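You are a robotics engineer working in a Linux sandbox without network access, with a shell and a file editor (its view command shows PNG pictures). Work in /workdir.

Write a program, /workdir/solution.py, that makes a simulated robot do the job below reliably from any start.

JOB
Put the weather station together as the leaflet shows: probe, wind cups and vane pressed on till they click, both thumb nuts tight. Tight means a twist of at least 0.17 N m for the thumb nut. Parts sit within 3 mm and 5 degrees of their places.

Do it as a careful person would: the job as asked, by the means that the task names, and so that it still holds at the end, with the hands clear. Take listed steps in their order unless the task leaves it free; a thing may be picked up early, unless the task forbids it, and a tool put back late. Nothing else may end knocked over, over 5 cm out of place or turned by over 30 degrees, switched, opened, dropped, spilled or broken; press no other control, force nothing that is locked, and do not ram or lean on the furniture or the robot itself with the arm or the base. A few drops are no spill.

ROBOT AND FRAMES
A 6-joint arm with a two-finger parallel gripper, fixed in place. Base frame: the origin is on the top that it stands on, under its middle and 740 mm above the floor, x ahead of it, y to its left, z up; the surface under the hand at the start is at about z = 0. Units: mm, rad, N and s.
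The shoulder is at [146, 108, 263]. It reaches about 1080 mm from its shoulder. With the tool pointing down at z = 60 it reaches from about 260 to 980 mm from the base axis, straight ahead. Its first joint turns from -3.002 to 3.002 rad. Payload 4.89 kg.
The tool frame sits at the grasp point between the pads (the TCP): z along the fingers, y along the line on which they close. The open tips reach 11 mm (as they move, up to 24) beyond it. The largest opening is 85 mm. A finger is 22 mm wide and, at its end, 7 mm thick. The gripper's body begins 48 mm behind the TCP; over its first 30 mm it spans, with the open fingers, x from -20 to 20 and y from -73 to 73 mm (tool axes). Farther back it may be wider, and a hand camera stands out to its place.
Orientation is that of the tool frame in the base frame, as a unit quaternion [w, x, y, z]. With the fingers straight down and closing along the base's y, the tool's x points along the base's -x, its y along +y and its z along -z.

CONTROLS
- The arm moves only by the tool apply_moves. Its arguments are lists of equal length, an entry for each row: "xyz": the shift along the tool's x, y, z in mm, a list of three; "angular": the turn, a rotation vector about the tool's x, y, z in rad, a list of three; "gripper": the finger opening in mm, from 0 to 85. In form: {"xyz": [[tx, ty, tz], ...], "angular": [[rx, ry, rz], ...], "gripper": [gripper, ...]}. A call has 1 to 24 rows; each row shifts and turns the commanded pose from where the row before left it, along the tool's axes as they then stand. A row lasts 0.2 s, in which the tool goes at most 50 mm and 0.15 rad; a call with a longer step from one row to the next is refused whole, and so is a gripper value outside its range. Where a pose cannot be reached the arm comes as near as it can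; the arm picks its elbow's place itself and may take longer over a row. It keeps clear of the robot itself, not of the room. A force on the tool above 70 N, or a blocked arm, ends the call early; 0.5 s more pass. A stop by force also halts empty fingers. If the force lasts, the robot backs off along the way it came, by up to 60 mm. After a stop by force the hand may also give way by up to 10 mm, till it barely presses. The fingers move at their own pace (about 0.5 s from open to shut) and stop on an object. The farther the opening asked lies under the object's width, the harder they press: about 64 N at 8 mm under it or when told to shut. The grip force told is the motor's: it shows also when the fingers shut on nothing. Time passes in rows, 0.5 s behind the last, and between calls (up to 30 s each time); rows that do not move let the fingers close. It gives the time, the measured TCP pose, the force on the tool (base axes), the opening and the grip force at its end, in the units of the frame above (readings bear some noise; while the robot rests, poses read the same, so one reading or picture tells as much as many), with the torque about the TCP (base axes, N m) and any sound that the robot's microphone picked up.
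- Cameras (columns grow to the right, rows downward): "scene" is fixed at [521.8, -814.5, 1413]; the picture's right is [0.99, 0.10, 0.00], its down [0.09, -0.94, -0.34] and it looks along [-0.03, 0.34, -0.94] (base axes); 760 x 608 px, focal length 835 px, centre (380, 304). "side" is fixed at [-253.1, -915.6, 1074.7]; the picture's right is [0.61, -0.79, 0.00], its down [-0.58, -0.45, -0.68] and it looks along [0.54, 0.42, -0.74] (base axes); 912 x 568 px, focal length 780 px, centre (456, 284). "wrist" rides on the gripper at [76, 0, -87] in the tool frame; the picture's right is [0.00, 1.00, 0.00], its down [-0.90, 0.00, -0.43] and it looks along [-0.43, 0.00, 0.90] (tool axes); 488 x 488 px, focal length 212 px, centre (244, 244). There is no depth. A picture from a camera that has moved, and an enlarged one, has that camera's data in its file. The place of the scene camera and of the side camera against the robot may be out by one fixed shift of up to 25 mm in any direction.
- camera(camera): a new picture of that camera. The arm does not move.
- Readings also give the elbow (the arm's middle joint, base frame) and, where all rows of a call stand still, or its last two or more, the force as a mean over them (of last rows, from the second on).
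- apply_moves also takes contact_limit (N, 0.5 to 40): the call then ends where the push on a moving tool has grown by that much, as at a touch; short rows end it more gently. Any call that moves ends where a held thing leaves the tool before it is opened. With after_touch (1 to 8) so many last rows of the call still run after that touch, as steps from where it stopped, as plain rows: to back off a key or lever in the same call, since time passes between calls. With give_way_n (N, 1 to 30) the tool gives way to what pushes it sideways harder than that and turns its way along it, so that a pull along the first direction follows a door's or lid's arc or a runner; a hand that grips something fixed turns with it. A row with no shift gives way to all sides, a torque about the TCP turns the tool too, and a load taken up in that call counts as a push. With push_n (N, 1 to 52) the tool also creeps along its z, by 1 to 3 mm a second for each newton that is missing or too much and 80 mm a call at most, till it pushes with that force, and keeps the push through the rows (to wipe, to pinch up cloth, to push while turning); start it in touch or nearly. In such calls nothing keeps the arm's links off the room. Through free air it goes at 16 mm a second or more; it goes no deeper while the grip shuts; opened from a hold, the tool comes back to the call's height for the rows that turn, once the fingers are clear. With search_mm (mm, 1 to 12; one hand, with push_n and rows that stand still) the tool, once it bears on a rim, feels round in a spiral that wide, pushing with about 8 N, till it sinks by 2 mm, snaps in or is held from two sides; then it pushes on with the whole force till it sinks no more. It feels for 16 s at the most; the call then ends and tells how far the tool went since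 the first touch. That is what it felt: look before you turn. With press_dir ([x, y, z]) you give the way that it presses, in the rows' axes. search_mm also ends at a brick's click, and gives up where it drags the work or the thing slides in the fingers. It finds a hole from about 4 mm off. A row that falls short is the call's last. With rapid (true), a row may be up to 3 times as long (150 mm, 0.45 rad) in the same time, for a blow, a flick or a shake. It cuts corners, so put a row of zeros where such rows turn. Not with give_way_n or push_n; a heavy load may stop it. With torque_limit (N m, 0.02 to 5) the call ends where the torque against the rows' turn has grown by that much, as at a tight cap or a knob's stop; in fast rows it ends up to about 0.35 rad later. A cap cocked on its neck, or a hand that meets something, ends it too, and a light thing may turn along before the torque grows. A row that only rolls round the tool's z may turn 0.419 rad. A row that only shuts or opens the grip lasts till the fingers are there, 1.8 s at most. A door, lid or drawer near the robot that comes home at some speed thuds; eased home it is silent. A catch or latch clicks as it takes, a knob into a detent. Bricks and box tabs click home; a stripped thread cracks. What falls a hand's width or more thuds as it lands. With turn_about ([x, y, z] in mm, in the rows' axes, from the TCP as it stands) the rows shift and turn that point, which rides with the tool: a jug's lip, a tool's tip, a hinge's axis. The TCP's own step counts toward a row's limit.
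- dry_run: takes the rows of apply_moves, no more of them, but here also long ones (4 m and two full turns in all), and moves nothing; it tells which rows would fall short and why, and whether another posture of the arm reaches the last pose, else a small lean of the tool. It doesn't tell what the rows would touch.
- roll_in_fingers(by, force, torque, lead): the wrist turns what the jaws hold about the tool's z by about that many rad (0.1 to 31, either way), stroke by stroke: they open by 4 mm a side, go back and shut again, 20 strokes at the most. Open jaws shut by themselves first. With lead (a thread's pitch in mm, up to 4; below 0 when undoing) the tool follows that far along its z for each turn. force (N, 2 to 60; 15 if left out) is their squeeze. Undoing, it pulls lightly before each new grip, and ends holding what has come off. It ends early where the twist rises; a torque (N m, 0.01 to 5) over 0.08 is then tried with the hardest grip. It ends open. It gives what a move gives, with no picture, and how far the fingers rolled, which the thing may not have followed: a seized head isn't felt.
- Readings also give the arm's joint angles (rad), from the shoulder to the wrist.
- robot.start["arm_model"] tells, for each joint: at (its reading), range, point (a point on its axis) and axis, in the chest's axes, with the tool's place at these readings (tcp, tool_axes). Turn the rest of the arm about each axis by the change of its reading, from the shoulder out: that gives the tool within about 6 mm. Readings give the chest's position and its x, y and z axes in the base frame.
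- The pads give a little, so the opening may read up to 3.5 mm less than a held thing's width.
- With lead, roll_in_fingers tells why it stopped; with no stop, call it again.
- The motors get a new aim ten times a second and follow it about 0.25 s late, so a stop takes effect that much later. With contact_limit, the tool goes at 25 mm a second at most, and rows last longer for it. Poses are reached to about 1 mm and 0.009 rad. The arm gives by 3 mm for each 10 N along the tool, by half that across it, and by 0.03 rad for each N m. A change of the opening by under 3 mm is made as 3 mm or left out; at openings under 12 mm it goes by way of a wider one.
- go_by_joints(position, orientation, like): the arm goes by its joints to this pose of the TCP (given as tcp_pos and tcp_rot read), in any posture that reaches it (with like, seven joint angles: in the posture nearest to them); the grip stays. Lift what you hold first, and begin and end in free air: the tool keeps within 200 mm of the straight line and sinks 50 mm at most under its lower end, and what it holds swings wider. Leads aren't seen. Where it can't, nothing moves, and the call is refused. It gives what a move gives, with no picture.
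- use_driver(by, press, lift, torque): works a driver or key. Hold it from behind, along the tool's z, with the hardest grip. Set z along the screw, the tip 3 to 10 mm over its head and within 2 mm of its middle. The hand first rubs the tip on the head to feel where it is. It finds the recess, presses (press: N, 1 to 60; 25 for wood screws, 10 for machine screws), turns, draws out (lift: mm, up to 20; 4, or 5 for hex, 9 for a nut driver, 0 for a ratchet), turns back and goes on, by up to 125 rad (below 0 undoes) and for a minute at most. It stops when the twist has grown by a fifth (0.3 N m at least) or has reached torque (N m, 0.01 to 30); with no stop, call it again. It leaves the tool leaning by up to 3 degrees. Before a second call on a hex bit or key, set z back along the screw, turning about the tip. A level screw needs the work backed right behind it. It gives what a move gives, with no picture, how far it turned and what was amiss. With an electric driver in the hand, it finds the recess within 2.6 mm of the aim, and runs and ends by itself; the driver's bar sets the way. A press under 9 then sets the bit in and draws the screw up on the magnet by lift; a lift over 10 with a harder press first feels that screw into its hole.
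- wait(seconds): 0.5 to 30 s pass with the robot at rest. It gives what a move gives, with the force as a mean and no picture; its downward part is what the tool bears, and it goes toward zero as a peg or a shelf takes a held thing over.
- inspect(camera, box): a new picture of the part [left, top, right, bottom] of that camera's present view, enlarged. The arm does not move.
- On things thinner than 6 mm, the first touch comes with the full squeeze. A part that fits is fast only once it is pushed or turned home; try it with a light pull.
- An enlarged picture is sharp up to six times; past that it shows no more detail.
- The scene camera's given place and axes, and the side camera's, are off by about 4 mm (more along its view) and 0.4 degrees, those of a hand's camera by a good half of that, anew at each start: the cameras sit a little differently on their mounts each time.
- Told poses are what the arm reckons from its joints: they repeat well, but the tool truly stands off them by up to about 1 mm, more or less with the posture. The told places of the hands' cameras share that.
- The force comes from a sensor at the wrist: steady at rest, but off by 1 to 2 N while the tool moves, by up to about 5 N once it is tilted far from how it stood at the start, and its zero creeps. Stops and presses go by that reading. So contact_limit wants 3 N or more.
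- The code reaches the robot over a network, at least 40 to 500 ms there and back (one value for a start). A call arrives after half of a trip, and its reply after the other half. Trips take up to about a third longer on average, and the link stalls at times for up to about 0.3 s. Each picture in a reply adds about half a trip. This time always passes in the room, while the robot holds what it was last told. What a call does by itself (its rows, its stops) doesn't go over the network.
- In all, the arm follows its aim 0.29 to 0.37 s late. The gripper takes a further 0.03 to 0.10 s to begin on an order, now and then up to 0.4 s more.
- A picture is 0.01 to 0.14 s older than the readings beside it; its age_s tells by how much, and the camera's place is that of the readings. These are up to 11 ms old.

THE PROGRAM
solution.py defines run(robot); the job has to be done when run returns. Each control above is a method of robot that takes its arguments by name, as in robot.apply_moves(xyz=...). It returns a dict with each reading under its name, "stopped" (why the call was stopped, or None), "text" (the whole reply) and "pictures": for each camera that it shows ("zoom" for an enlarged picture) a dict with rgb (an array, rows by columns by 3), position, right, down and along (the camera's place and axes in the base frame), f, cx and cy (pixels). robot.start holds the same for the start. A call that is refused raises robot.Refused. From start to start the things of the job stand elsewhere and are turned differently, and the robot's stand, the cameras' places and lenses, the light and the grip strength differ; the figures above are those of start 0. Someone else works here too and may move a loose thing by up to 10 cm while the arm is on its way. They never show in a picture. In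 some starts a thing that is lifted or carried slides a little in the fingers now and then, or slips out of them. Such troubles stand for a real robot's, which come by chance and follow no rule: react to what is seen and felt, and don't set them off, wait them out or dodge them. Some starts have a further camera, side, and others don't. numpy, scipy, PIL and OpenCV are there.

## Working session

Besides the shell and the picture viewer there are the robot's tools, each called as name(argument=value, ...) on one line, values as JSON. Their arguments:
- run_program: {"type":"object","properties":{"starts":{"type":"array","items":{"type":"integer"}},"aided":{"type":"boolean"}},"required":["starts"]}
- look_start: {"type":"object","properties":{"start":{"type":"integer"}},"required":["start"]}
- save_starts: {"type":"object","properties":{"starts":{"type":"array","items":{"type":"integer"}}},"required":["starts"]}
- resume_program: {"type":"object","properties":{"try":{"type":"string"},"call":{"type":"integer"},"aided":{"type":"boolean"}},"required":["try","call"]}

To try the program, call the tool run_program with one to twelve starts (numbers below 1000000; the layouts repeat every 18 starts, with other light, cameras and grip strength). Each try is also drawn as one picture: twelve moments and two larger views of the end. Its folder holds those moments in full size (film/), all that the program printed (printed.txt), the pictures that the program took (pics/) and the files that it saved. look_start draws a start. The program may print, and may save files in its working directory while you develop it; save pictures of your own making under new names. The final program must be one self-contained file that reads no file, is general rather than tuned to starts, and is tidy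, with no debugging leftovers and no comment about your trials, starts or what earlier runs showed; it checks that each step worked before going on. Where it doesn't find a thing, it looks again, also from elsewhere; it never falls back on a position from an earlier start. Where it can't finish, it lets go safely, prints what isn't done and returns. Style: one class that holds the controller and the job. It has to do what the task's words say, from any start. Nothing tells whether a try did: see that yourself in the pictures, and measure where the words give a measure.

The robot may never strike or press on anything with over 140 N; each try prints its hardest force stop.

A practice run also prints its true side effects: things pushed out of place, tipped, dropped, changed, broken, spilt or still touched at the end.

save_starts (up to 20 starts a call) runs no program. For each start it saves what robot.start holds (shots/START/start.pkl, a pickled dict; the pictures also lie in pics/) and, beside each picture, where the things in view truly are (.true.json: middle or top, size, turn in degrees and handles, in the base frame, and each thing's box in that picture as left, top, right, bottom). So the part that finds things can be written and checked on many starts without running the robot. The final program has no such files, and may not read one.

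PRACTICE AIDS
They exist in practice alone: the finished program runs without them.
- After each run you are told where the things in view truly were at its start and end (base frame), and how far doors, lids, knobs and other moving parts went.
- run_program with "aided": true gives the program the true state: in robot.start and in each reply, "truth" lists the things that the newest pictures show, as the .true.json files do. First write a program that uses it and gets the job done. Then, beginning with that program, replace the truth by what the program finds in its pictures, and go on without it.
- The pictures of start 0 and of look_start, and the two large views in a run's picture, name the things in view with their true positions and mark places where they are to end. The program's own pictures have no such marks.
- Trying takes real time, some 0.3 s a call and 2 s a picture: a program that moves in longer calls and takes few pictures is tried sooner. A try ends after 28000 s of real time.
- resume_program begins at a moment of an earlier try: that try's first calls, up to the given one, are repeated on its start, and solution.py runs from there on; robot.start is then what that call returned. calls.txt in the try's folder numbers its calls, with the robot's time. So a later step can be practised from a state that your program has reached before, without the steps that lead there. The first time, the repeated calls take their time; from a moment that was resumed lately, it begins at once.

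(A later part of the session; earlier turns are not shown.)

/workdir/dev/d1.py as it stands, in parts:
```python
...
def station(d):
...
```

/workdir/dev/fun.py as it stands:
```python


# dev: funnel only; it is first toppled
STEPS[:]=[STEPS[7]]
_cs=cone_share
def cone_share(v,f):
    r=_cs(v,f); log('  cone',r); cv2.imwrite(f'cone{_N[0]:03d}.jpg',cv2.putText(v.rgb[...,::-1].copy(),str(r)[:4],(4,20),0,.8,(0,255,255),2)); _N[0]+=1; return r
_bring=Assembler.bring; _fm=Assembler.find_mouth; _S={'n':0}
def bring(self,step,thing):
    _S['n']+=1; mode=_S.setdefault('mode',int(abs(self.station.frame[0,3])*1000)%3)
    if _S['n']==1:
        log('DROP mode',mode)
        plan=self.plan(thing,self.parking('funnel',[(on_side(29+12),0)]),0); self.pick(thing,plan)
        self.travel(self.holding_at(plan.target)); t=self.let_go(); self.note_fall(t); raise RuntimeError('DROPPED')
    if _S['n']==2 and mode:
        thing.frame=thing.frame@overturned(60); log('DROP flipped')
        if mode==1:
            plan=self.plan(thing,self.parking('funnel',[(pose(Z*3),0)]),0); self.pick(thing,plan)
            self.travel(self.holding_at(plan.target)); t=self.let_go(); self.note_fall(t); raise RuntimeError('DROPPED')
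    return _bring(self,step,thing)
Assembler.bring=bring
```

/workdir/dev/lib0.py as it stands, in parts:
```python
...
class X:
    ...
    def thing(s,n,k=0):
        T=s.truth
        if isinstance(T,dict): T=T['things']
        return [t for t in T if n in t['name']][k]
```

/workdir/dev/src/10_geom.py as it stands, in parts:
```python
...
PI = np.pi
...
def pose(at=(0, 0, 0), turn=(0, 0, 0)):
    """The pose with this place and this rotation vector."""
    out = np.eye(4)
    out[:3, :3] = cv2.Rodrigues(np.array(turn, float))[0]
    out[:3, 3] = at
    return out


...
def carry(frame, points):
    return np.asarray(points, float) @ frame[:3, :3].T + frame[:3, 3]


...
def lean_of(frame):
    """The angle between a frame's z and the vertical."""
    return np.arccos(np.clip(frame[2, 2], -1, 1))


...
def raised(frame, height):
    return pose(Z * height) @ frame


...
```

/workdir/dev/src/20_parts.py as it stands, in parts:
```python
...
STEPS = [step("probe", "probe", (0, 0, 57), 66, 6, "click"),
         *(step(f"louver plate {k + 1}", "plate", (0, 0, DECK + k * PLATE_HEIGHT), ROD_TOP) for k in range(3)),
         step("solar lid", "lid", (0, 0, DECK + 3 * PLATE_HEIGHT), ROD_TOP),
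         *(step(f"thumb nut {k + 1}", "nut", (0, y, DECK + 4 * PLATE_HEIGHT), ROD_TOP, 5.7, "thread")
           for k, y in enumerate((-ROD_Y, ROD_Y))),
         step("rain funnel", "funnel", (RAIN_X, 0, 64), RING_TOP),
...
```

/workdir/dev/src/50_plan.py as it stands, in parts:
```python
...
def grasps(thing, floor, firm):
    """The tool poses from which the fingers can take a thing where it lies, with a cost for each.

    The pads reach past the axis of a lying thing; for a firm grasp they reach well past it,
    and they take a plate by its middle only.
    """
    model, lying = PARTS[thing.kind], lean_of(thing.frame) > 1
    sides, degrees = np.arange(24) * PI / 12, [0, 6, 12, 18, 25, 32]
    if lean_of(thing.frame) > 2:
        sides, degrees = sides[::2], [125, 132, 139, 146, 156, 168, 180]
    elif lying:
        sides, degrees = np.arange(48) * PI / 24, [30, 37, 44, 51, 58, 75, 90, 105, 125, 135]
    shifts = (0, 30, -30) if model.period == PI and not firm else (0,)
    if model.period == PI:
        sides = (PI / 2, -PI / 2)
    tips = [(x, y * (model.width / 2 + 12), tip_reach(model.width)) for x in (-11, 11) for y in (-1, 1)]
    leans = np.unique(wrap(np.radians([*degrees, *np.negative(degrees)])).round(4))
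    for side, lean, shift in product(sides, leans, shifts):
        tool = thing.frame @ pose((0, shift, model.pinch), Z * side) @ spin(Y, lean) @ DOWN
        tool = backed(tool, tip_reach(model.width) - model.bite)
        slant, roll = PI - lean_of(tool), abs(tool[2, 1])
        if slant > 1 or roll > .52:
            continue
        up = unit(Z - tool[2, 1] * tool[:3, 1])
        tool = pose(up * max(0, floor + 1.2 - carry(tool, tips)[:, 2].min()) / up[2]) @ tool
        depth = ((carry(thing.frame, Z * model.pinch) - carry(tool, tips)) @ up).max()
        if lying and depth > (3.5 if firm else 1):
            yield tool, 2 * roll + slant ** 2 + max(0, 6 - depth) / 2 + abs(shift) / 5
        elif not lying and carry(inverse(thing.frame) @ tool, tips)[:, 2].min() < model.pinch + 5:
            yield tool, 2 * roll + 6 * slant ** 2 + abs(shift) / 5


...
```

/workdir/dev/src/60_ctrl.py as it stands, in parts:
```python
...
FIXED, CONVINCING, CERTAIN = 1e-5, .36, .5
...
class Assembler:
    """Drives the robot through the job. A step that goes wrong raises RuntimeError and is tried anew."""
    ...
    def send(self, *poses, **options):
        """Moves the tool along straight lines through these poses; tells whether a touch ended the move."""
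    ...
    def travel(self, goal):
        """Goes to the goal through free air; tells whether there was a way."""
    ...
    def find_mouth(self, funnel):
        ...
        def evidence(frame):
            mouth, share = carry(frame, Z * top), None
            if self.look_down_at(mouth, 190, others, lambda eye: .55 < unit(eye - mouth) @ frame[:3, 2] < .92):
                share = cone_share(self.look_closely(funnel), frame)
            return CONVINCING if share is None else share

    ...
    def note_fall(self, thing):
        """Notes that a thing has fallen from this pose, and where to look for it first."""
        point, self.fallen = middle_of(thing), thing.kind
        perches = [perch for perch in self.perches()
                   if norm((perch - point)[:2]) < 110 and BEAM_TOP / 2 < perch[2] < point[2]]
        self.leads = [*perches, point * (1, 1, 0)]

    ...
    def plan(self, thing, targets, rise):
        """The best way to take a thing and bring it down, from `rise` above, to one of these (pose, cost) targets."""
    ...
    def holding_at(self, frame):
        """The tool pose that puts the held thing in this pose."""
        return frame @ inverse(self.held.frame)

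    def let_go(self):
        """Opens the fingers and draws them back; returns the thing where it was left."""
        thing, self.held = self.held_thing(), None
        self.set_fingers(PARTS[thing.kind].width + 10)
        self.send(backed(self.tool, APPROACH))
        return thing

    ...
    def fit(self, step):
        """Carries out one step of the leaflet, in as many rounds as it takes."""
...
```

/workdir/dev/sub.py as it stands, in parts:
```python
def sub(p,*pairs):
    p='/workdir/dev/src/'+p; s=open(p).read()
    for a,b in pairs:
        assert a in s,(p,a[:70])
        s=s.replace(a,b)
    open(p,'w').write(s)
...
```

View /workdir/dev/view/a.png

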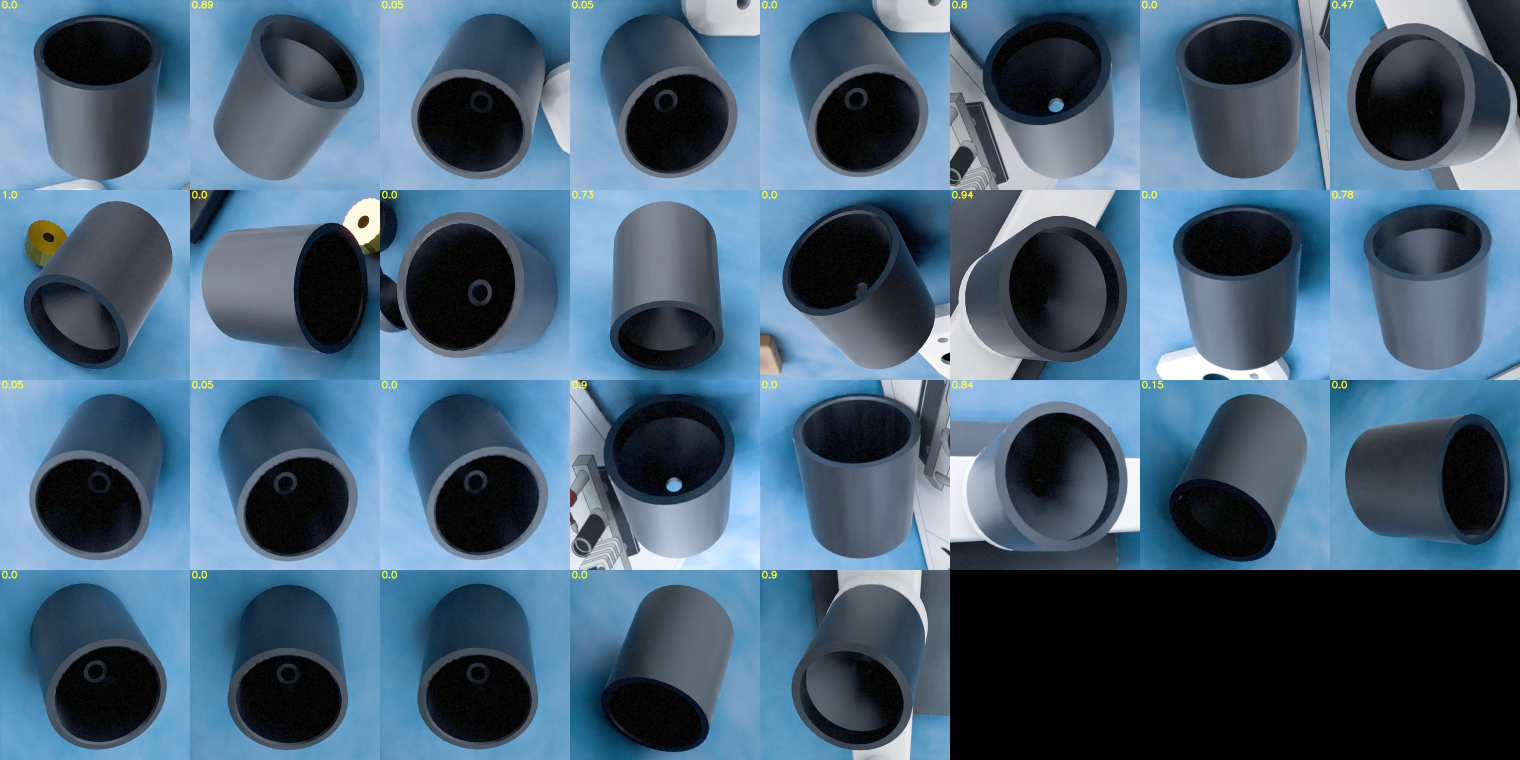

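```bash
cd /workdir; cat > /tmp/ed.py <<'EOF'
exec(open('/workdir/dev/sub.py').read())
sub('60_ctrl.py',('return CONVINCING if share is None else share','return .12 if share is None else share'))
sub('50_plan.py',('''    sides, degrees = np.arange(24) * PI / 12, [0, 6, 12, 18, 25, 32]
    if lean_of(thing.frame) > 2:
        sides, degrees = sides[::2], [125, 132, 139, 146, 156, 168, 180]
''','''    sides, degrees, pinch = np.arange(24) * PI / 12, [0, 6, 12, 18, 25, 32], model.pinch
    if lean_of(thing.frame) > 2:
        sides, degrees, pinch = sides[::2], [125, 132, 139, 146, 156, 168, 180], min(pinch, 14)
'''),('pose((0, shift, model.pinch), Z * side)','pose((0, shift, pinch), Z * side)'),('carry(thing.frame, Z * model.pinch) - carry(tool, tips)','carry(thing.frame, Z * pinch) - carry(tool, tips)'),
('.min() < model.pinch + 5:','.min() < pinch + 5:'))
EOF
python3 /tmp/ed.py
python3 - <<'EOF'
p='/workdir/dev/fun.py'; s=open(p).read()
s=s.replace("STEPS[:]=[STEPS[7]]","STEPS[:]=[STEPS[7]]+STEPS[:7]+STEPS[8:]\n_fit1=Assembler.fit\ndef fit(self,step):\n    if self.done: raise RuntimeError('END')\n    _fit1(self,step)\nAssembler.fit=fit")
s=s.replace("mode=_S.setdefault('mode',int(abs(self.station.frame[0,3])*1000)%3)","mode=1+int(self.station.frame[0,3]>400)")
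s=s.replace("self.travel(self.holding_at(plan.target)); t=self.let_go(); self.note_fall(t); raise RuntimeError('DROPPED')","self.travel(raised(self.holding_at(plan.target),25)); self.send(raised(self.tool,-45),contact_limit=4); t=self.let_go(); self.note_fall(t); raise RuntimeError('DROPPED')")
open(p,'w').write(s)
EOF
dev/mk.sh dev/hooks.py dev/fun.py dev/e6.py
```

```text
(no output)
```

run_program(starts=[255,239,234], aided=true)

```text
start 255: the program ran to its end; ended at 386 s after 161 calls; force stops 0; side effects: none; picture: runs/060_start255/film.png
truly, at the start (base frame, mm): weather station base middle [529.0, 215.0, 66.0], turned 20.0 degrees; louver plate middle [287.0, -71.0, 8.0], turned 46.0 degrees; louver plate middle [461.0, -73.0, 8.0], turned 38.0 degrees; louver plate middle [384.0, -210.0, 8.0], turned 4.0 degrees; solar lid middle [225.0, -228.0, 9.0], turned -132.0 degrees; rain funnel middle [827.0, 210.0, 30.0], turned -163.0 degrees; temperature probe middle [448.0, -145.0, 8.0], turned 143.0 degrees; thumb nut middle [650.0, 72.0, 7.0], turned -51.0 degrees; thumb nut middle [718.0, 121.0, 7.0], turned 9.0 degrees; wind cup wheel middle [826.0, 402.0, 25.0], turned 126.0 degrees; wind vane middle [617.0, 559.0, 14.0], turned -131.0 degrees; weather station leaflet middle [282.0, 339.0, 133.0], turned 42.0 degrees
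truly, at the end (base frame, mm): weather station base middle [529.0, 215.0, 66.0], turned 20.0 degrees; louver plate middle [287.0, -71.0, 8.0], turned 46.0 degrees; louver plate middle [461.0, -73.0, 8.0], turned 38.0 degrees; louver plate middle [384.0, -210.0, 8.0], turned 4.0 degrees; solar lid middle [225.0, -228.0, 9.0], turned -132.0 degrees; rain funnel middle [569.0, 230.0, 94.0], turned -55.0 degrees; temperature probe middle [448.0, -145.0, 8.0], turned 143.0 degrees; thumb nut middle [650.0, 72.0, 7.0], turned -51.0 degrees; thumb nut middle [718.0, 121.0, 7.0], turned 9.0 degrees; wind cup wheel middle [826.0, 402.0, 25.0], turned 126.0 degrees; wind vane middle [617.0, 559.0, 14.0], turned -131.0 degrees; weather station leaflet middle [282.0, 339.0, 133.0], turned 42.0 degrees; probe holder middle [361.0, -7.0, 12.0], turned 45.0 degrees
rain funnel: DROPPED
Stopped: END. Not done: probe, louver plate 1, louver plate 2, louver plate 3, solar lid, thumb nut 1, thumb nut 2, wind cups, wind vane.

start 239: the program ran to its end; ended at 960 s after 355 calls; force stops 0; side effects: none; picture: runs/060_start239/film.png
truly, at the start (base frame, mm): weather station base middle [300.0, -397.0, 66.0], turned 90.0 degrees; louver plate middle [164.0, -668.0, 8.0], turned 147.0 degrees; louver plate middle [414.0, -645.0, 8.0], turned -16.0 degrees; louver plate middle [410.0, -799.0, 8.0], turned -174.0 degrees; solar lid middle [299.0, -815.0, 9.0], turned -85.0 degrees; rain funnel middle [156.0, -335.0, 30.0], turned 26.0 degrees; temperature probe middle [369.0, -925.0, 8.0], turned -65.0 degrees; thumb nut middle [472.0, -492.0, 7.0], turned 178.0 degrees; thumb nut middle [385.0, -321.0, 7.0], turned -115.0 degrees; wind cup wheel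 middle [467.0, -149.0, 25.0], turned 41.0 degrees; wind vane middle [330.0, -81.0, 14.0], turned -94.0 degrees; probe holder middle [260.0, -650.0, 12.0], turned 90.0 degrees
truly, at the end (base frame, mm): weather station base middle [300.0, -397.0, 66.0], turned 90.0 degrees; louver plate middle [164.0, -668.0, 8.0], turned 147.0 degrees; louver plate middle [414.0, -645.0, 8.0], turned -16.0 degrees; louver plate middle [410.0, -799.0, 8.0], turned -174.0 degrees; solar lid middle [299.0, -815.0, 9.0], turned -85.0 degrees; rain funnel middle [-34.0, -1046.0, 29.0], turned 104.0 degrees; temperature probe middle [369.0, -925.0, 8.0], turned -65.0 degrees; thumb nut middle [472.0, -492.0, 7.0], turned 178.0 degrees; thumb nut middle [385.0, -321.0, 7.0], turned -115.0 degrees; wind cup wheel middle [467.0, -149.0, 25.0], turned 41.0 degrees; wind vane middle [330.0, -81.0, 14.0], turned -94.0 degrees
rain funnel: DROPPED
rain funnel: DROPPED
rain funnel: it has slipped out of the fingers
rain funnel: no loose funnel is to be seen
rain funnel: no loose funnel is to be seen
rain funnel: no loose funnel is to be seen
rain funnel: no loose funnel is to be seen
Stopped: the rain funnel could not be fitted. Not done: rain funnel, probe, louver plate 1, louver plate 2, louver plate 3, solar lid, thumb nut 1, thumb nut 2, wind cups, wind vane.

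start 234: the program ran to its end; ended at 460 s after 227 calls; force stops 0; side effects: none; picture: runs/060_start234/film.png
truly, at the start (base frame, mm): weather station base middle [503.0, -250.0, 66.0], turned 0.0 degrees; louver plate middle [368.0, -141.0, 8.0], turned 107.0 degrees; louver plate middle [238.0, -333.0, 8.0], turned 13.0 degrees; louver plate middle [126.0, -351.0, 8.0], turned 126.0 degrees; solar lid middle [338.0, -370.0, 9.0], turned 165.0 degrees; rain funnel middle [812.0, -251.0, 30.0], turned 124.0 degrees; temperature probe middle [96.0, -292.0, 8.0], turned -34.0 degrees; thumb nut middle [481.0, -134.0, 7.0], turned -12.0 degrees; thumb nut middle [575.0, -434.0, 7.0], turned -162.0 degrees; wind cup wheel middle [756.0, -392.0, 25.0], turned 178.0 degrees; wind vane middle [908.0, -117.0, 14.0], turned 15.0 degrees; weather station leaflet middle [553.0, 37.0, 133.0], turned -7.0 degrees; probe holder middle [250.0, -210.0, 12.0], turned 0.0 degrees
truly, at the end (base frame, mm): weather station base middle [503.0, -250.0, 66.0], turned 0.0 degrees; louver plate middle [368.0, -141.0, 8.0], turned 107.0 degrees; louver plate middle [238.0, -333.0, 8.0], turned 13.0 degrees; louver plate middle [126.0, -351.0, 8.0], turned 126.0 degrees; solar lid middle [338.0, -370.0, 9.0], turned 165.0 degrees; rain funnel middle [546.0, -250.0, 94.0], turned 41.0 degrees; temperature probe middle [96.0, -292.0, 8.0], turned -34.0 degrees; thumb nut middle [481.0, -134.0, 7.0], turned -12.0 degrees; thumb nut middle [575.0, -434.0, 7.0], turned -162.0 degrees; wind cup wheel middle [756.0, -392.0, 25.0], turned 178.0 degrees; wind vane middle [908.0, -117.0, 14.0], turned 15.0 degrees; weather station leaflet middle [553.0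, 37.0, 133.0], turned -7.0 degrees; probe holder middle [250.0, -210.0, 12.0], turned 0.0 degrees
rain funnel: DROPPED
rain funnel: the rain funnel would not go on
Stopped: END. Not done: probe, louver plate 1, louver plate 2, louver plate 3, solar lid, thumb nut 1, thumb nut 2, wind cups, wind vane.
```

```bash
cd /workdir; for s in 255 239 234; do echo == $s; grep -n "TRUTH\|cone" runs/060_start$s/log.txt | cut -c1-400 | tail -14; done
```

```text
== 255
34:  cone 0.47368421052631576
35:  cone 0.0
61:  cone 0.0
74:  cone 0.5
75:  cone 0.0
93:  cone 0.8947368421052632
98:TRUTH [('probe', 90), ('vane', 97)]
== 239
34:  cone 0.5263157894736842
35:  cone 0.0
51:  cone 0.0
64:  cone 1.0
65:  cone 0.0
130:TRUTH [('funnel', 89), ('probe', 90), ('vane', 97)]
== 234
35:  cone 0.2631578947368421
36:  cone 0.05
239:  cone 0.0
253:  cone 1.0
254:  cone 0.0
286:  cone 0.9
291:TRUTH [('probe', 90), ('vane', 97)]
```

```bash
cd /workdir; awk 'length>120' dev/src/*.py; wc -l dev/src/*.py; cat dev/mk.sh
```

```text
   213 dev/src/10_geom.py
   162 dev/src/20_parts.py
   115 dev/src/25_arm.py
   113 dev/src/30_vision.py
   193 dev/src/40_detect.py
   142 dev/src/50_plan.py
  1022 dev/src/60_ctrl.py
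  1960 total
#!/bin/sh
cd /workdir; cat dev/src/*.py $* > solution.py; python3 -m py_compile solution.py
```

```bash
cd /workdir; cp -r dev/src dev/src_060; cat dev/src/10_geom.py dev/src/20_parts.py dev/src/25_arm.py
```

```text
"""Assembles the weather station: probe, louver plates, lid, thumb nuts, funnel, cups and vane.

Parts are found by colour and outline, measured by fitting their edges in enlarged pictures of
the hand camera, measured again in the fingers, and set in place by touch.
Lengths are in mm, angles in rad, forces in N; poses are 4 x 4 matrices.
"""
from contextlib import suppress
from functools import lru_cache
from itertools import islice, product
from types import SimpleNamespace

import cv2
import numpy as np
from scipy.spatial.distance import cdist
from scipy.spatial.transform import Rotation

PI = np.pi
X, Y, Z = np.eye(3)
COMPASS = np.array([(np.cos(angle), np.sin(angle), 0) for angle in (np.arange(16) + .5) * PI / 8])


def altered(record, **changes):
    return SimpleNamespace(**{**vars(record), **changes})


# ---------------------------------------------------------------- poses

def pose(at=(0, 0, 0), turn=(0, 0, 0)):
    """The pose with this place and this rotation vector."""
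    out = np.eye(4)
    out[:3, :3] = cv2.Rodrigues(np.array(turn, float))[0]
    out[:3, 3] = at
    return out


def spin(axis, angle):
    return pose(turn=axis * angle)


def inverse(frame):
    out = np.eye(4)
    out[:3, :3] = frame[:3, :3].T
    out[:3, 3] = -frame[:3, :3].T @ frame[:3, 3]
    return out


def carry(frame, points):
    return np.asarray(points, float) @ frame[:3, :3].T + frame[:3, 3]


def turn_of(frame):
    return Rotation.from_matrix(frame[:3, :3]).as_rotvec()


def yaw_of(frame):
    return np.arctan2(frame[1, 0], frame[0, 0])


def lean_of(frame):
    """The angle between a frame's z and the vertical."""
    return np.arccos(np.clip(frame[2, 2], -1, 1))


def askew(frame):
    """Whether a frame is tipped somewhat, from upright or from upside down."""
    return .5 < abs(frame[2, 2]) < .9999


def wrap(angle, period=2 * PI):
    return (angle + period / 2) % period - period / 2


def norm(vector):
    return np.linalg.norm(vector, axis=-1)


def unit(vector):
    return vector / np.maximum(norm(vector), 1e-9)[..., None]


def apart(a, b):
    return norm(a[:3, 3] - b[:3, 3])


def raised(frame, height):
    return pose(Z * height) @ frame


def backed(tool, distance):
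    return tool @ pose(Z * -distance)


def nudged(frame, pivot, values):
    """The frame shifted by values[:3] and turned by values[3:], along and about the axes of `pivot`."""
    return pivot @ pose(values[:3], values[3:6]) @ inverse(pivot) @ frame


def by_pose(function):
    """Wraps a function of a pose so that it is worked out only once for each pose."""
    known = {}

    def lookup(frame):
        key = (frame.round(2) + 0.).tobytes()
        if key not in known:
            known[key] = function(frame)
        return known[key]

    return lookup


def between(a, b, share):
    out = a @ pose(turn=share * turn_of(inverse(a) @ b))
    out[:3, 3] = a[:3, 3] + share * (b[:3, 3] - a[:3, 3])
    return out


# ---------------------------------------------------------------- shapes

def solid(z, r, colour=None, half=(0, 0), at=(0, 0, 0), turn=(0, 0, 0), low=None, top=None, side=None):
    """A cone, cylinder or rounded box: the rectangle `half`, widened by r, between the heights z.

    low, top and side mark its lower rim, upper rim and flanks as edges to be looked for:
    -1 darker inside than outside, 1 lighter inside, 0 any change of colour.
    """
    z, r, frame = np.broadcast_to(z, 2).astype(float), np.broadcast_to(r, 2).astype(float), pose(at, turn)
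    return SimpleNamespace(z=z, r=r, colour=colour, half=np.array(half, float), frame=frame,
                           low=low, top=top, side=side, middle=carry(frame, Z * z.mean()),
                           size=np.hypot(norm(half) + r.max(), np.ptp(z) / 2))


def bar(start, end, r, **looks):
    """A solid that runs from one point to another."""
    way = np.subtract(end, start, dtype=float)
    turn = unit(np.cross(Z, way)) * np.arccos(way[2] / norm(way))
    return solid((0, norm(way)), r, at=start, turn=turn, **looks)


def rim(body, end, count=48):
    """Points, tangents and outward directions round one end of a solid, in the solid's frame."""
    angle = (np.arange(count) + .5) * 2 * PI / count
    out = np.c_[np.cos(angle), np.sin(angle), 0 * angle]
    corner = np.r_[body.half, 0]
    points = np.sign(out) * corner + body.r[end] * out
    if body.half.any():
        share = np.linspace(-.95, .95, count // 3)[:, None]
        points, out = [points[1::3]], [out[1::3]]
        for way, along in ((X, Y), (-X, Y), (Y, X), (-Y, X)):
            points.append(way * (corner + body.r[end]) + share * along * corner)
            out.append(way + 0 * share)
        points, out = np.vstack(points), np.vstack(out)
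    return points + Z * body.z[end], np.cross(Z, out), out


def flanks(body, eye):
    """Points, tangents and outward directions on the two outlines of a cone seen from the eye."""
    slope = (body.r[1] - body.r[0]) / (body.z[1] - body.z[0])
    radius = body.r[0] + slope * (eye[2] - body.z[0])
    spread = np.arccos(np.clip(radius / max(norm(eye[:2]), 1e-6), -1, 1))
    share = np.tile(np.linspace(.08, .92, 10), 2)[:, None]
    angle = np.arctan2(eye[1], eye[0]) + np.repeat([spread, -spread], 10)
    out = np.c_[np.cos(angle), np.sin(angle), 0 * angle]
    points = out * (body.r[0] + share * np.ptp(body.z) * slope) + Z * (body.z[0] + share * np.ptp(body.z))
    return points, unit(Z + slope * out), out


def corners(body):
    """Points whose convex hull is the solid."""
    ends = [np.sign(COMPASS) * np.append(body.half, 0) + r * COMPASS + Z * z for z, r in zip(body.z, body.r)]
    return carry(body.frame, np.vstack(ends))


def depth_in(body, points):
    """Roughly how far points lie inside a solid; below zero they are outside."""
    local = carry(inverse(body.frame), points)
    over = np.abs(local[..., :2]) - body.half
    across = norm(np.maximum(over, 0)) + np.minimum(over.max(-1), 0) - np.interp(local[..., 2], body.z, body.r)
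    along = np.maximum(body.z[0] - local[..., 2], local[..., 2] - body.z[1])
    return -np.hypot(np.maximum(across, 0), np.maximum(along, 0)) - np.minimum(np.maximum(across, along), 0)


def placed(frame, solids):
    return [altered(body, frame=frame @ body.frame, middle=carry(frame, body.middle)) for body in solids]


def grown(solids, margin):
    return [altered(body, z=body.z + (-margin, margin), r=body.r + margin, size=body.size + 2 * margin)
            for body in solids]


def edges_of(solids, eye):
    """The marked edges as rows of point, tangent, outward direction and tone."""
    rows = []
    for body in solids:
        found = [(rim(body, end), tone) for end, tone in enumerate((body.low, body.top)) if tone is not None]
        if body.side is not None:
            found.append((flanks(body, carry(inverse(body.frame), eye)), body.side))
        turn = body.frame[:3, :3].T
        rows += [np.c_[carry(body.frame, p), t @ turn, o @ turn, np.full(len(p), tone)] for (p, t, o), tone in found]
    return np.vstack(rows)


def in_sight(points, eye, solids, margin=0.):
    """Which points no solid hides from the eye."""
    steps = np.r_[.6, 1.2, 2, 3, np.arange(4.5, 40, 2), np.arange(40, 130, 4)]
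    toward = unit(eye - points)
    rays = points[:, None] + toward[:, None] * steps[:, None]
    seen = np.ones(len(points), bool)
    for body in solids:
        if np.ptp(body.z) > 0:
            near = seen & (norm(np.cross(body.middle - points, toward)) < body.size + margin)
            if near.any():
                seen[near] = depth_in(body, rays[near]).max(1) < .05 - margin
    return seen


# ---------------------------------------------------------------- the parts
# Each has its origin in the middle of its underside and z upward as it is fitted.
# The station's origin lies on the table under the probe's socket, with x toward the vane's post.
# The railing is given in the frame of the leaflet, which stands roughly parallel to it.

SPEED_X, RAIN_X, VANE_X, ROD_Y, BEAM_WIDTH, PLATE_HEIGHT, PIN_REST = -110, 85, 195, 32, 43.8, 16, 1.6
ALOFT, FOOT_TOP, BEAM_TOP, DECK, RING_TOP, POST_TOP, PIN_TOP, ROD_TOP = 6, 10, 50, 56, 76, 95, 107, 131.5


def station_shape():
    shape = [solid((0, FOOT_TOP), 2, "dark", (127, 48), (42.5, 0, 0)),
             solid((29, BEAM_TOP), 3, "white", (174.4, 18.9), (42.5, 0, 0), low=0, top=1),
             solid((BEAM_TOP, DECK), 6.4, "white", (12.65, 35.6), top=1),
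             solid((DECK, 66), 8.9, "dark", low=-1, top=-1, side=-1),
             solid((BEAM_TOP, 63.9), 29.1, "white", at=X * RAIN_X, top=0),
             solid((63.9, 74), 24.5, "white", at=X * RAIN_X),
             solid((74, RING_TOP), (24.5, 22.5), "white", at=X * RAIN_X),
             solid(RING_TOP, 11.9, "dark", at=X * RAIN_X, top=-1)]
    for y in (-ROD_Y, ROD_Y):
        shape += [solid((DECK, ROD_TOP - 1), 2.95, at=Y * y, side=0),
                  solid((ROD_TOP - 1, ROD_TOP), (2.95, 2), at=Y * y, top=0)]
    for x, radius in ((SPEED_X, 3), (VANE_X, 4.5)):
        shape += [solid((BEAM_TOP, POST_TOP), (14, 10.05), "white", at=X * x, top=0, side=0),
                  solid((POST_TOP, PIN_TOP - 1), radius, at=X * x, side=0),
                  solid((PIN_TOP - 1, PIN_TOP), (radius, radius - 1.05), at=X * x, top=0)]
    return shape


def plate_shape(*middle):
    return [solid((0, 9), 14.8, "white", (12.25, 35.25), low=1, top=1),
            solid((9, PLATE_HEIGHT), (14.8, 6.8), "white", (12.25, 35.25)), *middle,
            *(solid(PLATE_HEIGHT, 3.6, at=Y * y, top=-1) for y in (-ROD_Y, ROD_Y))]


def hub_shape(colour):
    return [solid((0, 12.4), 14.95, colour, low=0, top=0, side=0), solid((12.4, 47), 11, colour, side=0),
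            solid((47, 50), (11, 8), colour, top=0, side=0)]


def wheel_shape():
    steps = np.radians([0, 22.5, 45, 67.5, 89])
    arm = [solid(16.9 * np.sin(pair), 16.9 * np.cos(pair), "black", at=(50, 2, 19), turn=X * PI / 2,
                 low=0 if pair[0] == 0 else None, side=0) for pair in zip(steps, steps[1:])]
    arm.append(solid((16, 22), 0, "black", (12, 2), X * 22))
    return hub_shape("black") + [body for k in range(3) for body in placed(spin(Z, k * 2 * PI / 3), arm)]


def vane_shape():
    boom = [solid((-44, 32), 0, "red", (3, 3)), solid((-60, -44), 5.45, top=0, side=0),
            solid((-74.5, -60), (.3, 5.45), side=0)]
    fin = [solid((-1, 1), 0, "red", (4.3, (high - low) / 2), (x, 0, (high + low) / 2), X * PI / 2)
           for x, low, high in ((35, 17.4, 27.6), (43.5, 13.8, 33), (52, 10.2, 38.4), (60.5, 7, 43), (69, 6.6, 43.4))]
    rim_line = [(x, 0, z) for x, z in ((32, 19.2), (60.2, 7), (72.9, 7), (72.9, 43), (60.3, 43), (32, 25.1))]
    fin += [bar(start, end, 1, colour="red", side=0) for start, end in zip(rim_line, rim_line[1:])]
    return hub_shape("red") + placed(pose(Z * 22, Y * PI / 2), boom) + fin


def part(shape, colour, rests, period, falls=(), **grip):
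    """`rests` are the poses in which it lies on the table, `falls` further ones in which it may land.

    It looks the same after a turn by `period`.
    The fingers take it where it is `width` thick, at the height `pinch`, with their tips `bite` beyond.
    """
    hulls = np.array([corners(body) for body in shape])
    points = np.vstack([carry(body.frame, rim(body, end, 18)[0]) for body in shape for end in (0, 1)])
    points = points[np.unique((points / 5).round(), axis=0, return_index=True)[1]]
    middle = (hulls.min((0, 1)) + hulls.max((0, 1))) / 2 * (1 if period == 2 * PI else Z)
    return SimpleNamespace(shape=shape, colour=colour, rests=rests, falls=list(falls), period=period,
                           hulls=hulls, points=points, middle=middle, radius=norm(hulls - middle).max(),
                           top=hulls[..., 2].max(), **grip)


def centred(model, rest):
    """The pose `rest`, shifted so that the part's middle lies over the origin."""
    return pose(-carry(rest, model.middle) * (1, 1, 0)) @ rest


def grounded(model, frame, floor):
    """The pose raised or lowered so that the part's lowest point is at this height."""
    return raised(frame, floor - lowest(model, frame))


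def lowest(model, frame):
    return carry(frame, model.hulls)[..., 2].min()


def on_side(radius):
    return pose(Z * radius, X * PI / 2)


def overturned(height):
    return pose(Z * height, X * PI)


UPRIGHT = [np.eye(4)]
BOARD = pose((0, -20, 132), X * 1.05)
CONE_RIM = solid(49.1, 24.9, top=1)
RAILING = [solid((0, 150), 0, half=(1500, 300), at=Y * 475, turn=Z * turn) for turn in (-.15, .15)]
PARTS = {
    "station": part(station_shape(), "white", UPRIGHT, 2 * PI),
    "leaflet": part(placed(BOARD, [solid((-3, 0), 0, "paper", (211, 152), top=0)])
                    + [solid((0, 2), 0, half=(208, 92))], "paper", UPRIGHT, 2 * PI),
    "holder": part([solid((0, 9), 2, "orange", (26.5, 26.5)), solid((9, 23), 12, "orange", top=0, side=0),
                    solid(23, 5.25, top=-1)], "orange", UPRIGHT, PI / 2),
    "probe": part([solid((0, 1.4), (3.1, 4.3), low=0, side=0), solid((1.4, 9), 4.3, side=0),
                   solid((9, 29), 7.5, "orange", low=0, top=0, side=0), solid((29, 43), 7, "steel", side=0),
                   solid((43, 46), (7, 5), "steel", top=0, side=0)],
                  "orange", [on_side(7.5)], 0, width=15, pinch=23, bite=11),
    "plate": part(plate_shape(solid(PLATE_HEIGHT, 0, "collar", (16, 17)), solid(PLATE_HEIGHT, 12.1, "bore", top=-1)),
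                  "white", UPRIGHT, PI, [overturned(16)], width=54, pinch=7, bite=5.5),
    "lid": part(plate_shape(solid((PLATE_HEIGHT, 17.1), 0, "cell", (15.95, 16.95), top=-1)), "white", UPRIGHT, PI,
                [overturned(17.1)], width=54, pinch=7, bite=5.5),
    "nut": part([solid(0, 4.3, low=0), solid((0, 4), 7, "brass", low=0),
                 solid((4, 14), 12.3, "brass", low=0, top=0, side=0), solid(14, 3.3, top=0)],
                "brass", UPRIGHT, 0, [on_side(12.3), overturned(14)], width=24.6, pinch=9, bite=5.5),
    "funnel": part([solid((0, 60), 28.95, "black", low=0, top=0, side=0), solid(60, 24.9, "black", top=0)],
                   "black", UPRIGHT, 0, [on_side(29), overturned(60)], width=58, pinch=46, bite=14),
    "wheel": part(wheel_shape(), "black", UPRIGHT, 2 * PI / 3, width=22, pinch=40, bite=11),
    "vane": part(vane_shape(), "red", [pose(Z * 16.8, X * 1.698) @ spin(Z, turn) for turn in (-.145, PI + .145)],
                 2 * PI, UPRIGHT, width=22, pinch=43, bite=10),
}


def step(name, kind, at, entry, rest=0., fastening=None):
    """A part's seat on the station. It first meets the station at the height `entry`, and when merely
    set on it rests `rest` above its seat, to be fastened there by a "click" or a "thread"."""
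    return SimpleNamespace(name=name, kind=kind, seat=pose(at), rise=entry - at[2], rest=rest, fastening=fastening)


STEPS = [step("probe", "probe", (0, 0, 57), 66, 6, "click"),
         *(step(f"louver plate {k + 1}", "plate", (0, 0, DECK + k * PLATE_HEIGHT), ROD_TOP) for k in range(3)),
         step("solar lid", "lid", (0, 0, DECK + 3 * PLATE_HEIGHT), ROD_TOP),
         *(step(f"thumb nut {k + 1}", "nut", (0, y, DECK + 4 * PLATE_HEIGHT), ROD_TOP, 5.7, "thread")
           for k, y in enumerate((-ROD_Y, ROD_Y))),
         step("rain funnel", "funnel", (RAIN_X, 0, 64), RING_TOP),
         step("wind cups", "wheel", (SPEED_X, 0, POST_TOP), PIN_TOP, PIN_REST, "click"),
         step("wind vane", "vane", (VANE_X, 0, POST_TOP), PIN_TOP, PIN_REST, "click")]


def thing_at(kind, frame, score=1.):
    return SimpleNamespace(kind=kind, frame=frame, score=score)


def middle_of(thing):
    return carry(thing.frame, PARTS[thing.kind].middle)


def foot_of(thing):
    """The point under a thing's middle that is level with its lowest."""
    return np.append(middle_of(thing)[:2], lowest(PARTS[thing.kind], thing.frame))


def dots(thing):
    """Points all over a thing, as balls of no size."""
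    points = carry(thing.frame, PARTS[thing.kind].points)
    return np.c_[points, np.zeros(len(points))]


def shape_of(*things):
    return [body for thing in things for body in placed(thing.frame, PARTS[thing.kind].shape)]


# ---------------------------------------------------------------- the robot

SHOULDER = np.array([60., 0, 263])
JOINT_LOW = np.array([-2.967, -1.658, .035, -1.152, -2.967, -3.054])
JOINT_HIGH = np.array([2.967, 1.955, 2.81, 4.765, 2.967, 3.054])
DOWN = spin(Y, PI)
CAMERA = pose((76, 0, -87)) @ spin(Y, -.445) @ spin(Z, PI / 2)
STAND = [solid((0, 108), 8, half=(139, 170), at=(19, -45, 0)), solid((100, 330), (80, 62), at=X * 60),
         solid((100, 1000), 50, at=(-90, -172, 0))]


def links(joints):
    """The frames of the arm's links, the tool's last."""
    upper = pose(SHOULDER, Z * joints[0]) @ spin(Y, joints[1])
    fore = upper @ pose(Z * 425, Y * joints[2])
    wrist = fore @ pose((0, 134, 392), -Y * joints[3])
    hand = wrist @ pose(X * 100, -X * (joints[4] - PI / 2))
    return upper, fore, wrist, hand, hand @ pose(Z * -242, Y * PI) @ spin(Z, joints[5])


def joints_for(tool):
    """The joint angles that give this pose in the working posture, or None."""
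    centre = tool[:3, 3] - 242 * tool[:3, 2] - SHOULDER
    if norm(centre[:2]) < 180:
        return None
    swing = np.arctan2(centre[1], centre[0]) - np.arcsin(134 / norm(centre[:2]))
    back = spin(Z, -swing)
    along, centre = carry(back, tool[:3, 2]), carry(back, centre)
    pitch = np.arctan2(-along[0], -along[2])
    ahead, up = centre[0] - 100 * np.cos(pitch), centre[2] + 100 * np.sin(pitch)
    bend = (ahead ** 2 + up ** 2 - 425 ** 2 - 392 ** 2) / (2 * 425 * 392)
    if abs(bend) > np.cos(.16):
        return None
    elbow = np.arccos(bend)
    lift = np.arctan2(ahead, up) - np.arctan2(392 * np.sin(elbow), 425 + 392 * bend)
    joints = np.array([swing, lift, elbow, lift + elbow - pitch, PI / 2 - np.arcsin(along[1]), 0])
    joints[5] = yaw_of(inverse(links(joints)[-1]) @ tool)
    return joints if (joints > JOINT_LOW + .05).all() and (joints < JOINT_HIGH - .05).all() else None


def tip_reach(opening):
    """How far the finger tips stand beyond the TCP."""
    return 24.1 - 13 * (abs(opening - 10) / 75) ** 2.3


def balls(start, end, radius, count):
    return np.c_[np.linspace(start, end, count), np.linspace(*np.broadcast_to(radius, 2), count)]


def moved(frame, spheres):
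    return np.c_[carry(frame, spheres[:, :3]), spheres[:, 3]]


def linkage(opening):
    """The half gap and the tips' height, and where a finger's knuckle and crank joints stand, in the tool frame."""
    gap, tip = opening / 2, tip_reach(opening)
    return gap, tip, np.array([0, gap + 25.7, tip - 51]), np.array([0, 56 + gap / 7, -64 - gap / 1.85])


def hand_shape(opening):
    """The fingers and the palm as solids in the tool frame: what hides things from the hand camera."""
    gap, tip, knuckle, crank = linkage(opening)
    half = [solid((tip - 38, tip), 0, half=(11, 3.8), at=Y * (gap + 3.8)),
            solid((tip - 40, tip - 9), 0, half=(7.5, 3), at=Y * (gap + 10)),
            bar((0, gap + 8, tip - 38), (0, 15, -85), 0, half=(19.5, 8)),
            bar((0, gap + 10, tip - 34), knuckle, 0, half=(14, 8)), bar(knuckle - (0, 3, -7), crank, 0, half=(14, 8))]
    return half + placed(spin(Z, PI), half) + [solid((-100, -62), 0, half=(30, 40))]


@lru_cache
def hand_balls(opening):
    """Balls (x, y, z, radius) that fill the fingers, the gripper's body and the camera, in the tool frame."""
    gap, tip, knuckle, crank = linkage(opening)
    half = [balls((x, gap + 3.5, tip - 3), (x, gap + 5, tip - 36), (3.6, 5), 8) for x in (-8, 0, 8)]
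    half += [balls((x, gap + 9, tip - 13), (x, gap + 10, tip - 34), 4.5, 5) for x in (-3, 3)]
    half += [balls((x, gap + 10, tip - 41), knuckle + X * x, 8.5, 4) for x in (-6, 6)]
    half += [balls((x, gap + 7.7, tip - 44.5), (x, 13.2, -77.5), 8, 6) for x in (-13, 0, 13)]
    half += [balls(knuckle, crank, 10.5, 5), balls(crank, (0, 25, -72), (11, 24), 3), [(0, 10, -70, 24)]]
    if opening < 20:
        half += [balls((x, 0, tip - 12), (x, 0, -60), 8, 9) for x in (-6, 6)]
    half = np.vstack(half)
    return np.vstack([half, half * (1, -1, 1, 1), balls(Z * -105, Z * -150, 45, 3),
                      balls((-40, 0, -104), (-40, 0, -84), 23, 2), [(50, 0, -112, 26)],
                      balls((82, -12, -99), (82, 12, -99), 27, 3)])


def arm_balls(joints):
    """Balls that fill the arm's links beyond the shoulder, in the base frame."""
    return np.vstack([moved(*pair) for pair in zip(links(joints), (UPPER_ARM, FOREARM, WRIST, FLANGE))])


SHOULDER_HOUSING = balls(Y * 100, Y * 158, 60, 2)
UPPER_ARM = np.vstack([balls((0, 138, 70), (0, 138, 400), 56, 12), balls((0, 147, 425), (0, 27, 425), 61, 4)])
FOREARM = balls((0, 7, 30), (0, 7, 392), 61, 13)
WRIST = np.vstack([balls(Y * -147, Y * -7, (61, 54), 6), balls(X * -20, X * 110, 54, 5)])
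FLANGE = balls(Z * 25, Z * -70, (54, 47), 4)


def shoulder_gap(swings, solids):
    """The narrowest gap that the shoulder's housing leaves to these solids at these angles of the first joint."""
    return clearance(np.vstack([moved(pose(SHOULDER, Z * swing), SHOULDER_HOUSING) for swing in swings]), solids)


def clearance(spheres, solids):
    """The narrowest gap between these balls and these solids, up to 40 mm."""
    bounds = np.array([[*body.middle, body.size] for body in solids]).reshape(-1, 4)
    gaps, least = cdist(bounds[:, :3], spheres[:, :3]) - bounds[:, 3:] - spheres[:, 3], 40.
    for k in np.argsort(gaps.min(1)):
        near = spheres[gaps[k] < least]
        if not len(near):
            break
        least = min(least, (-depth_in(solids[k], near[:, :3]) - near[:, 3]).min())
    return least
```

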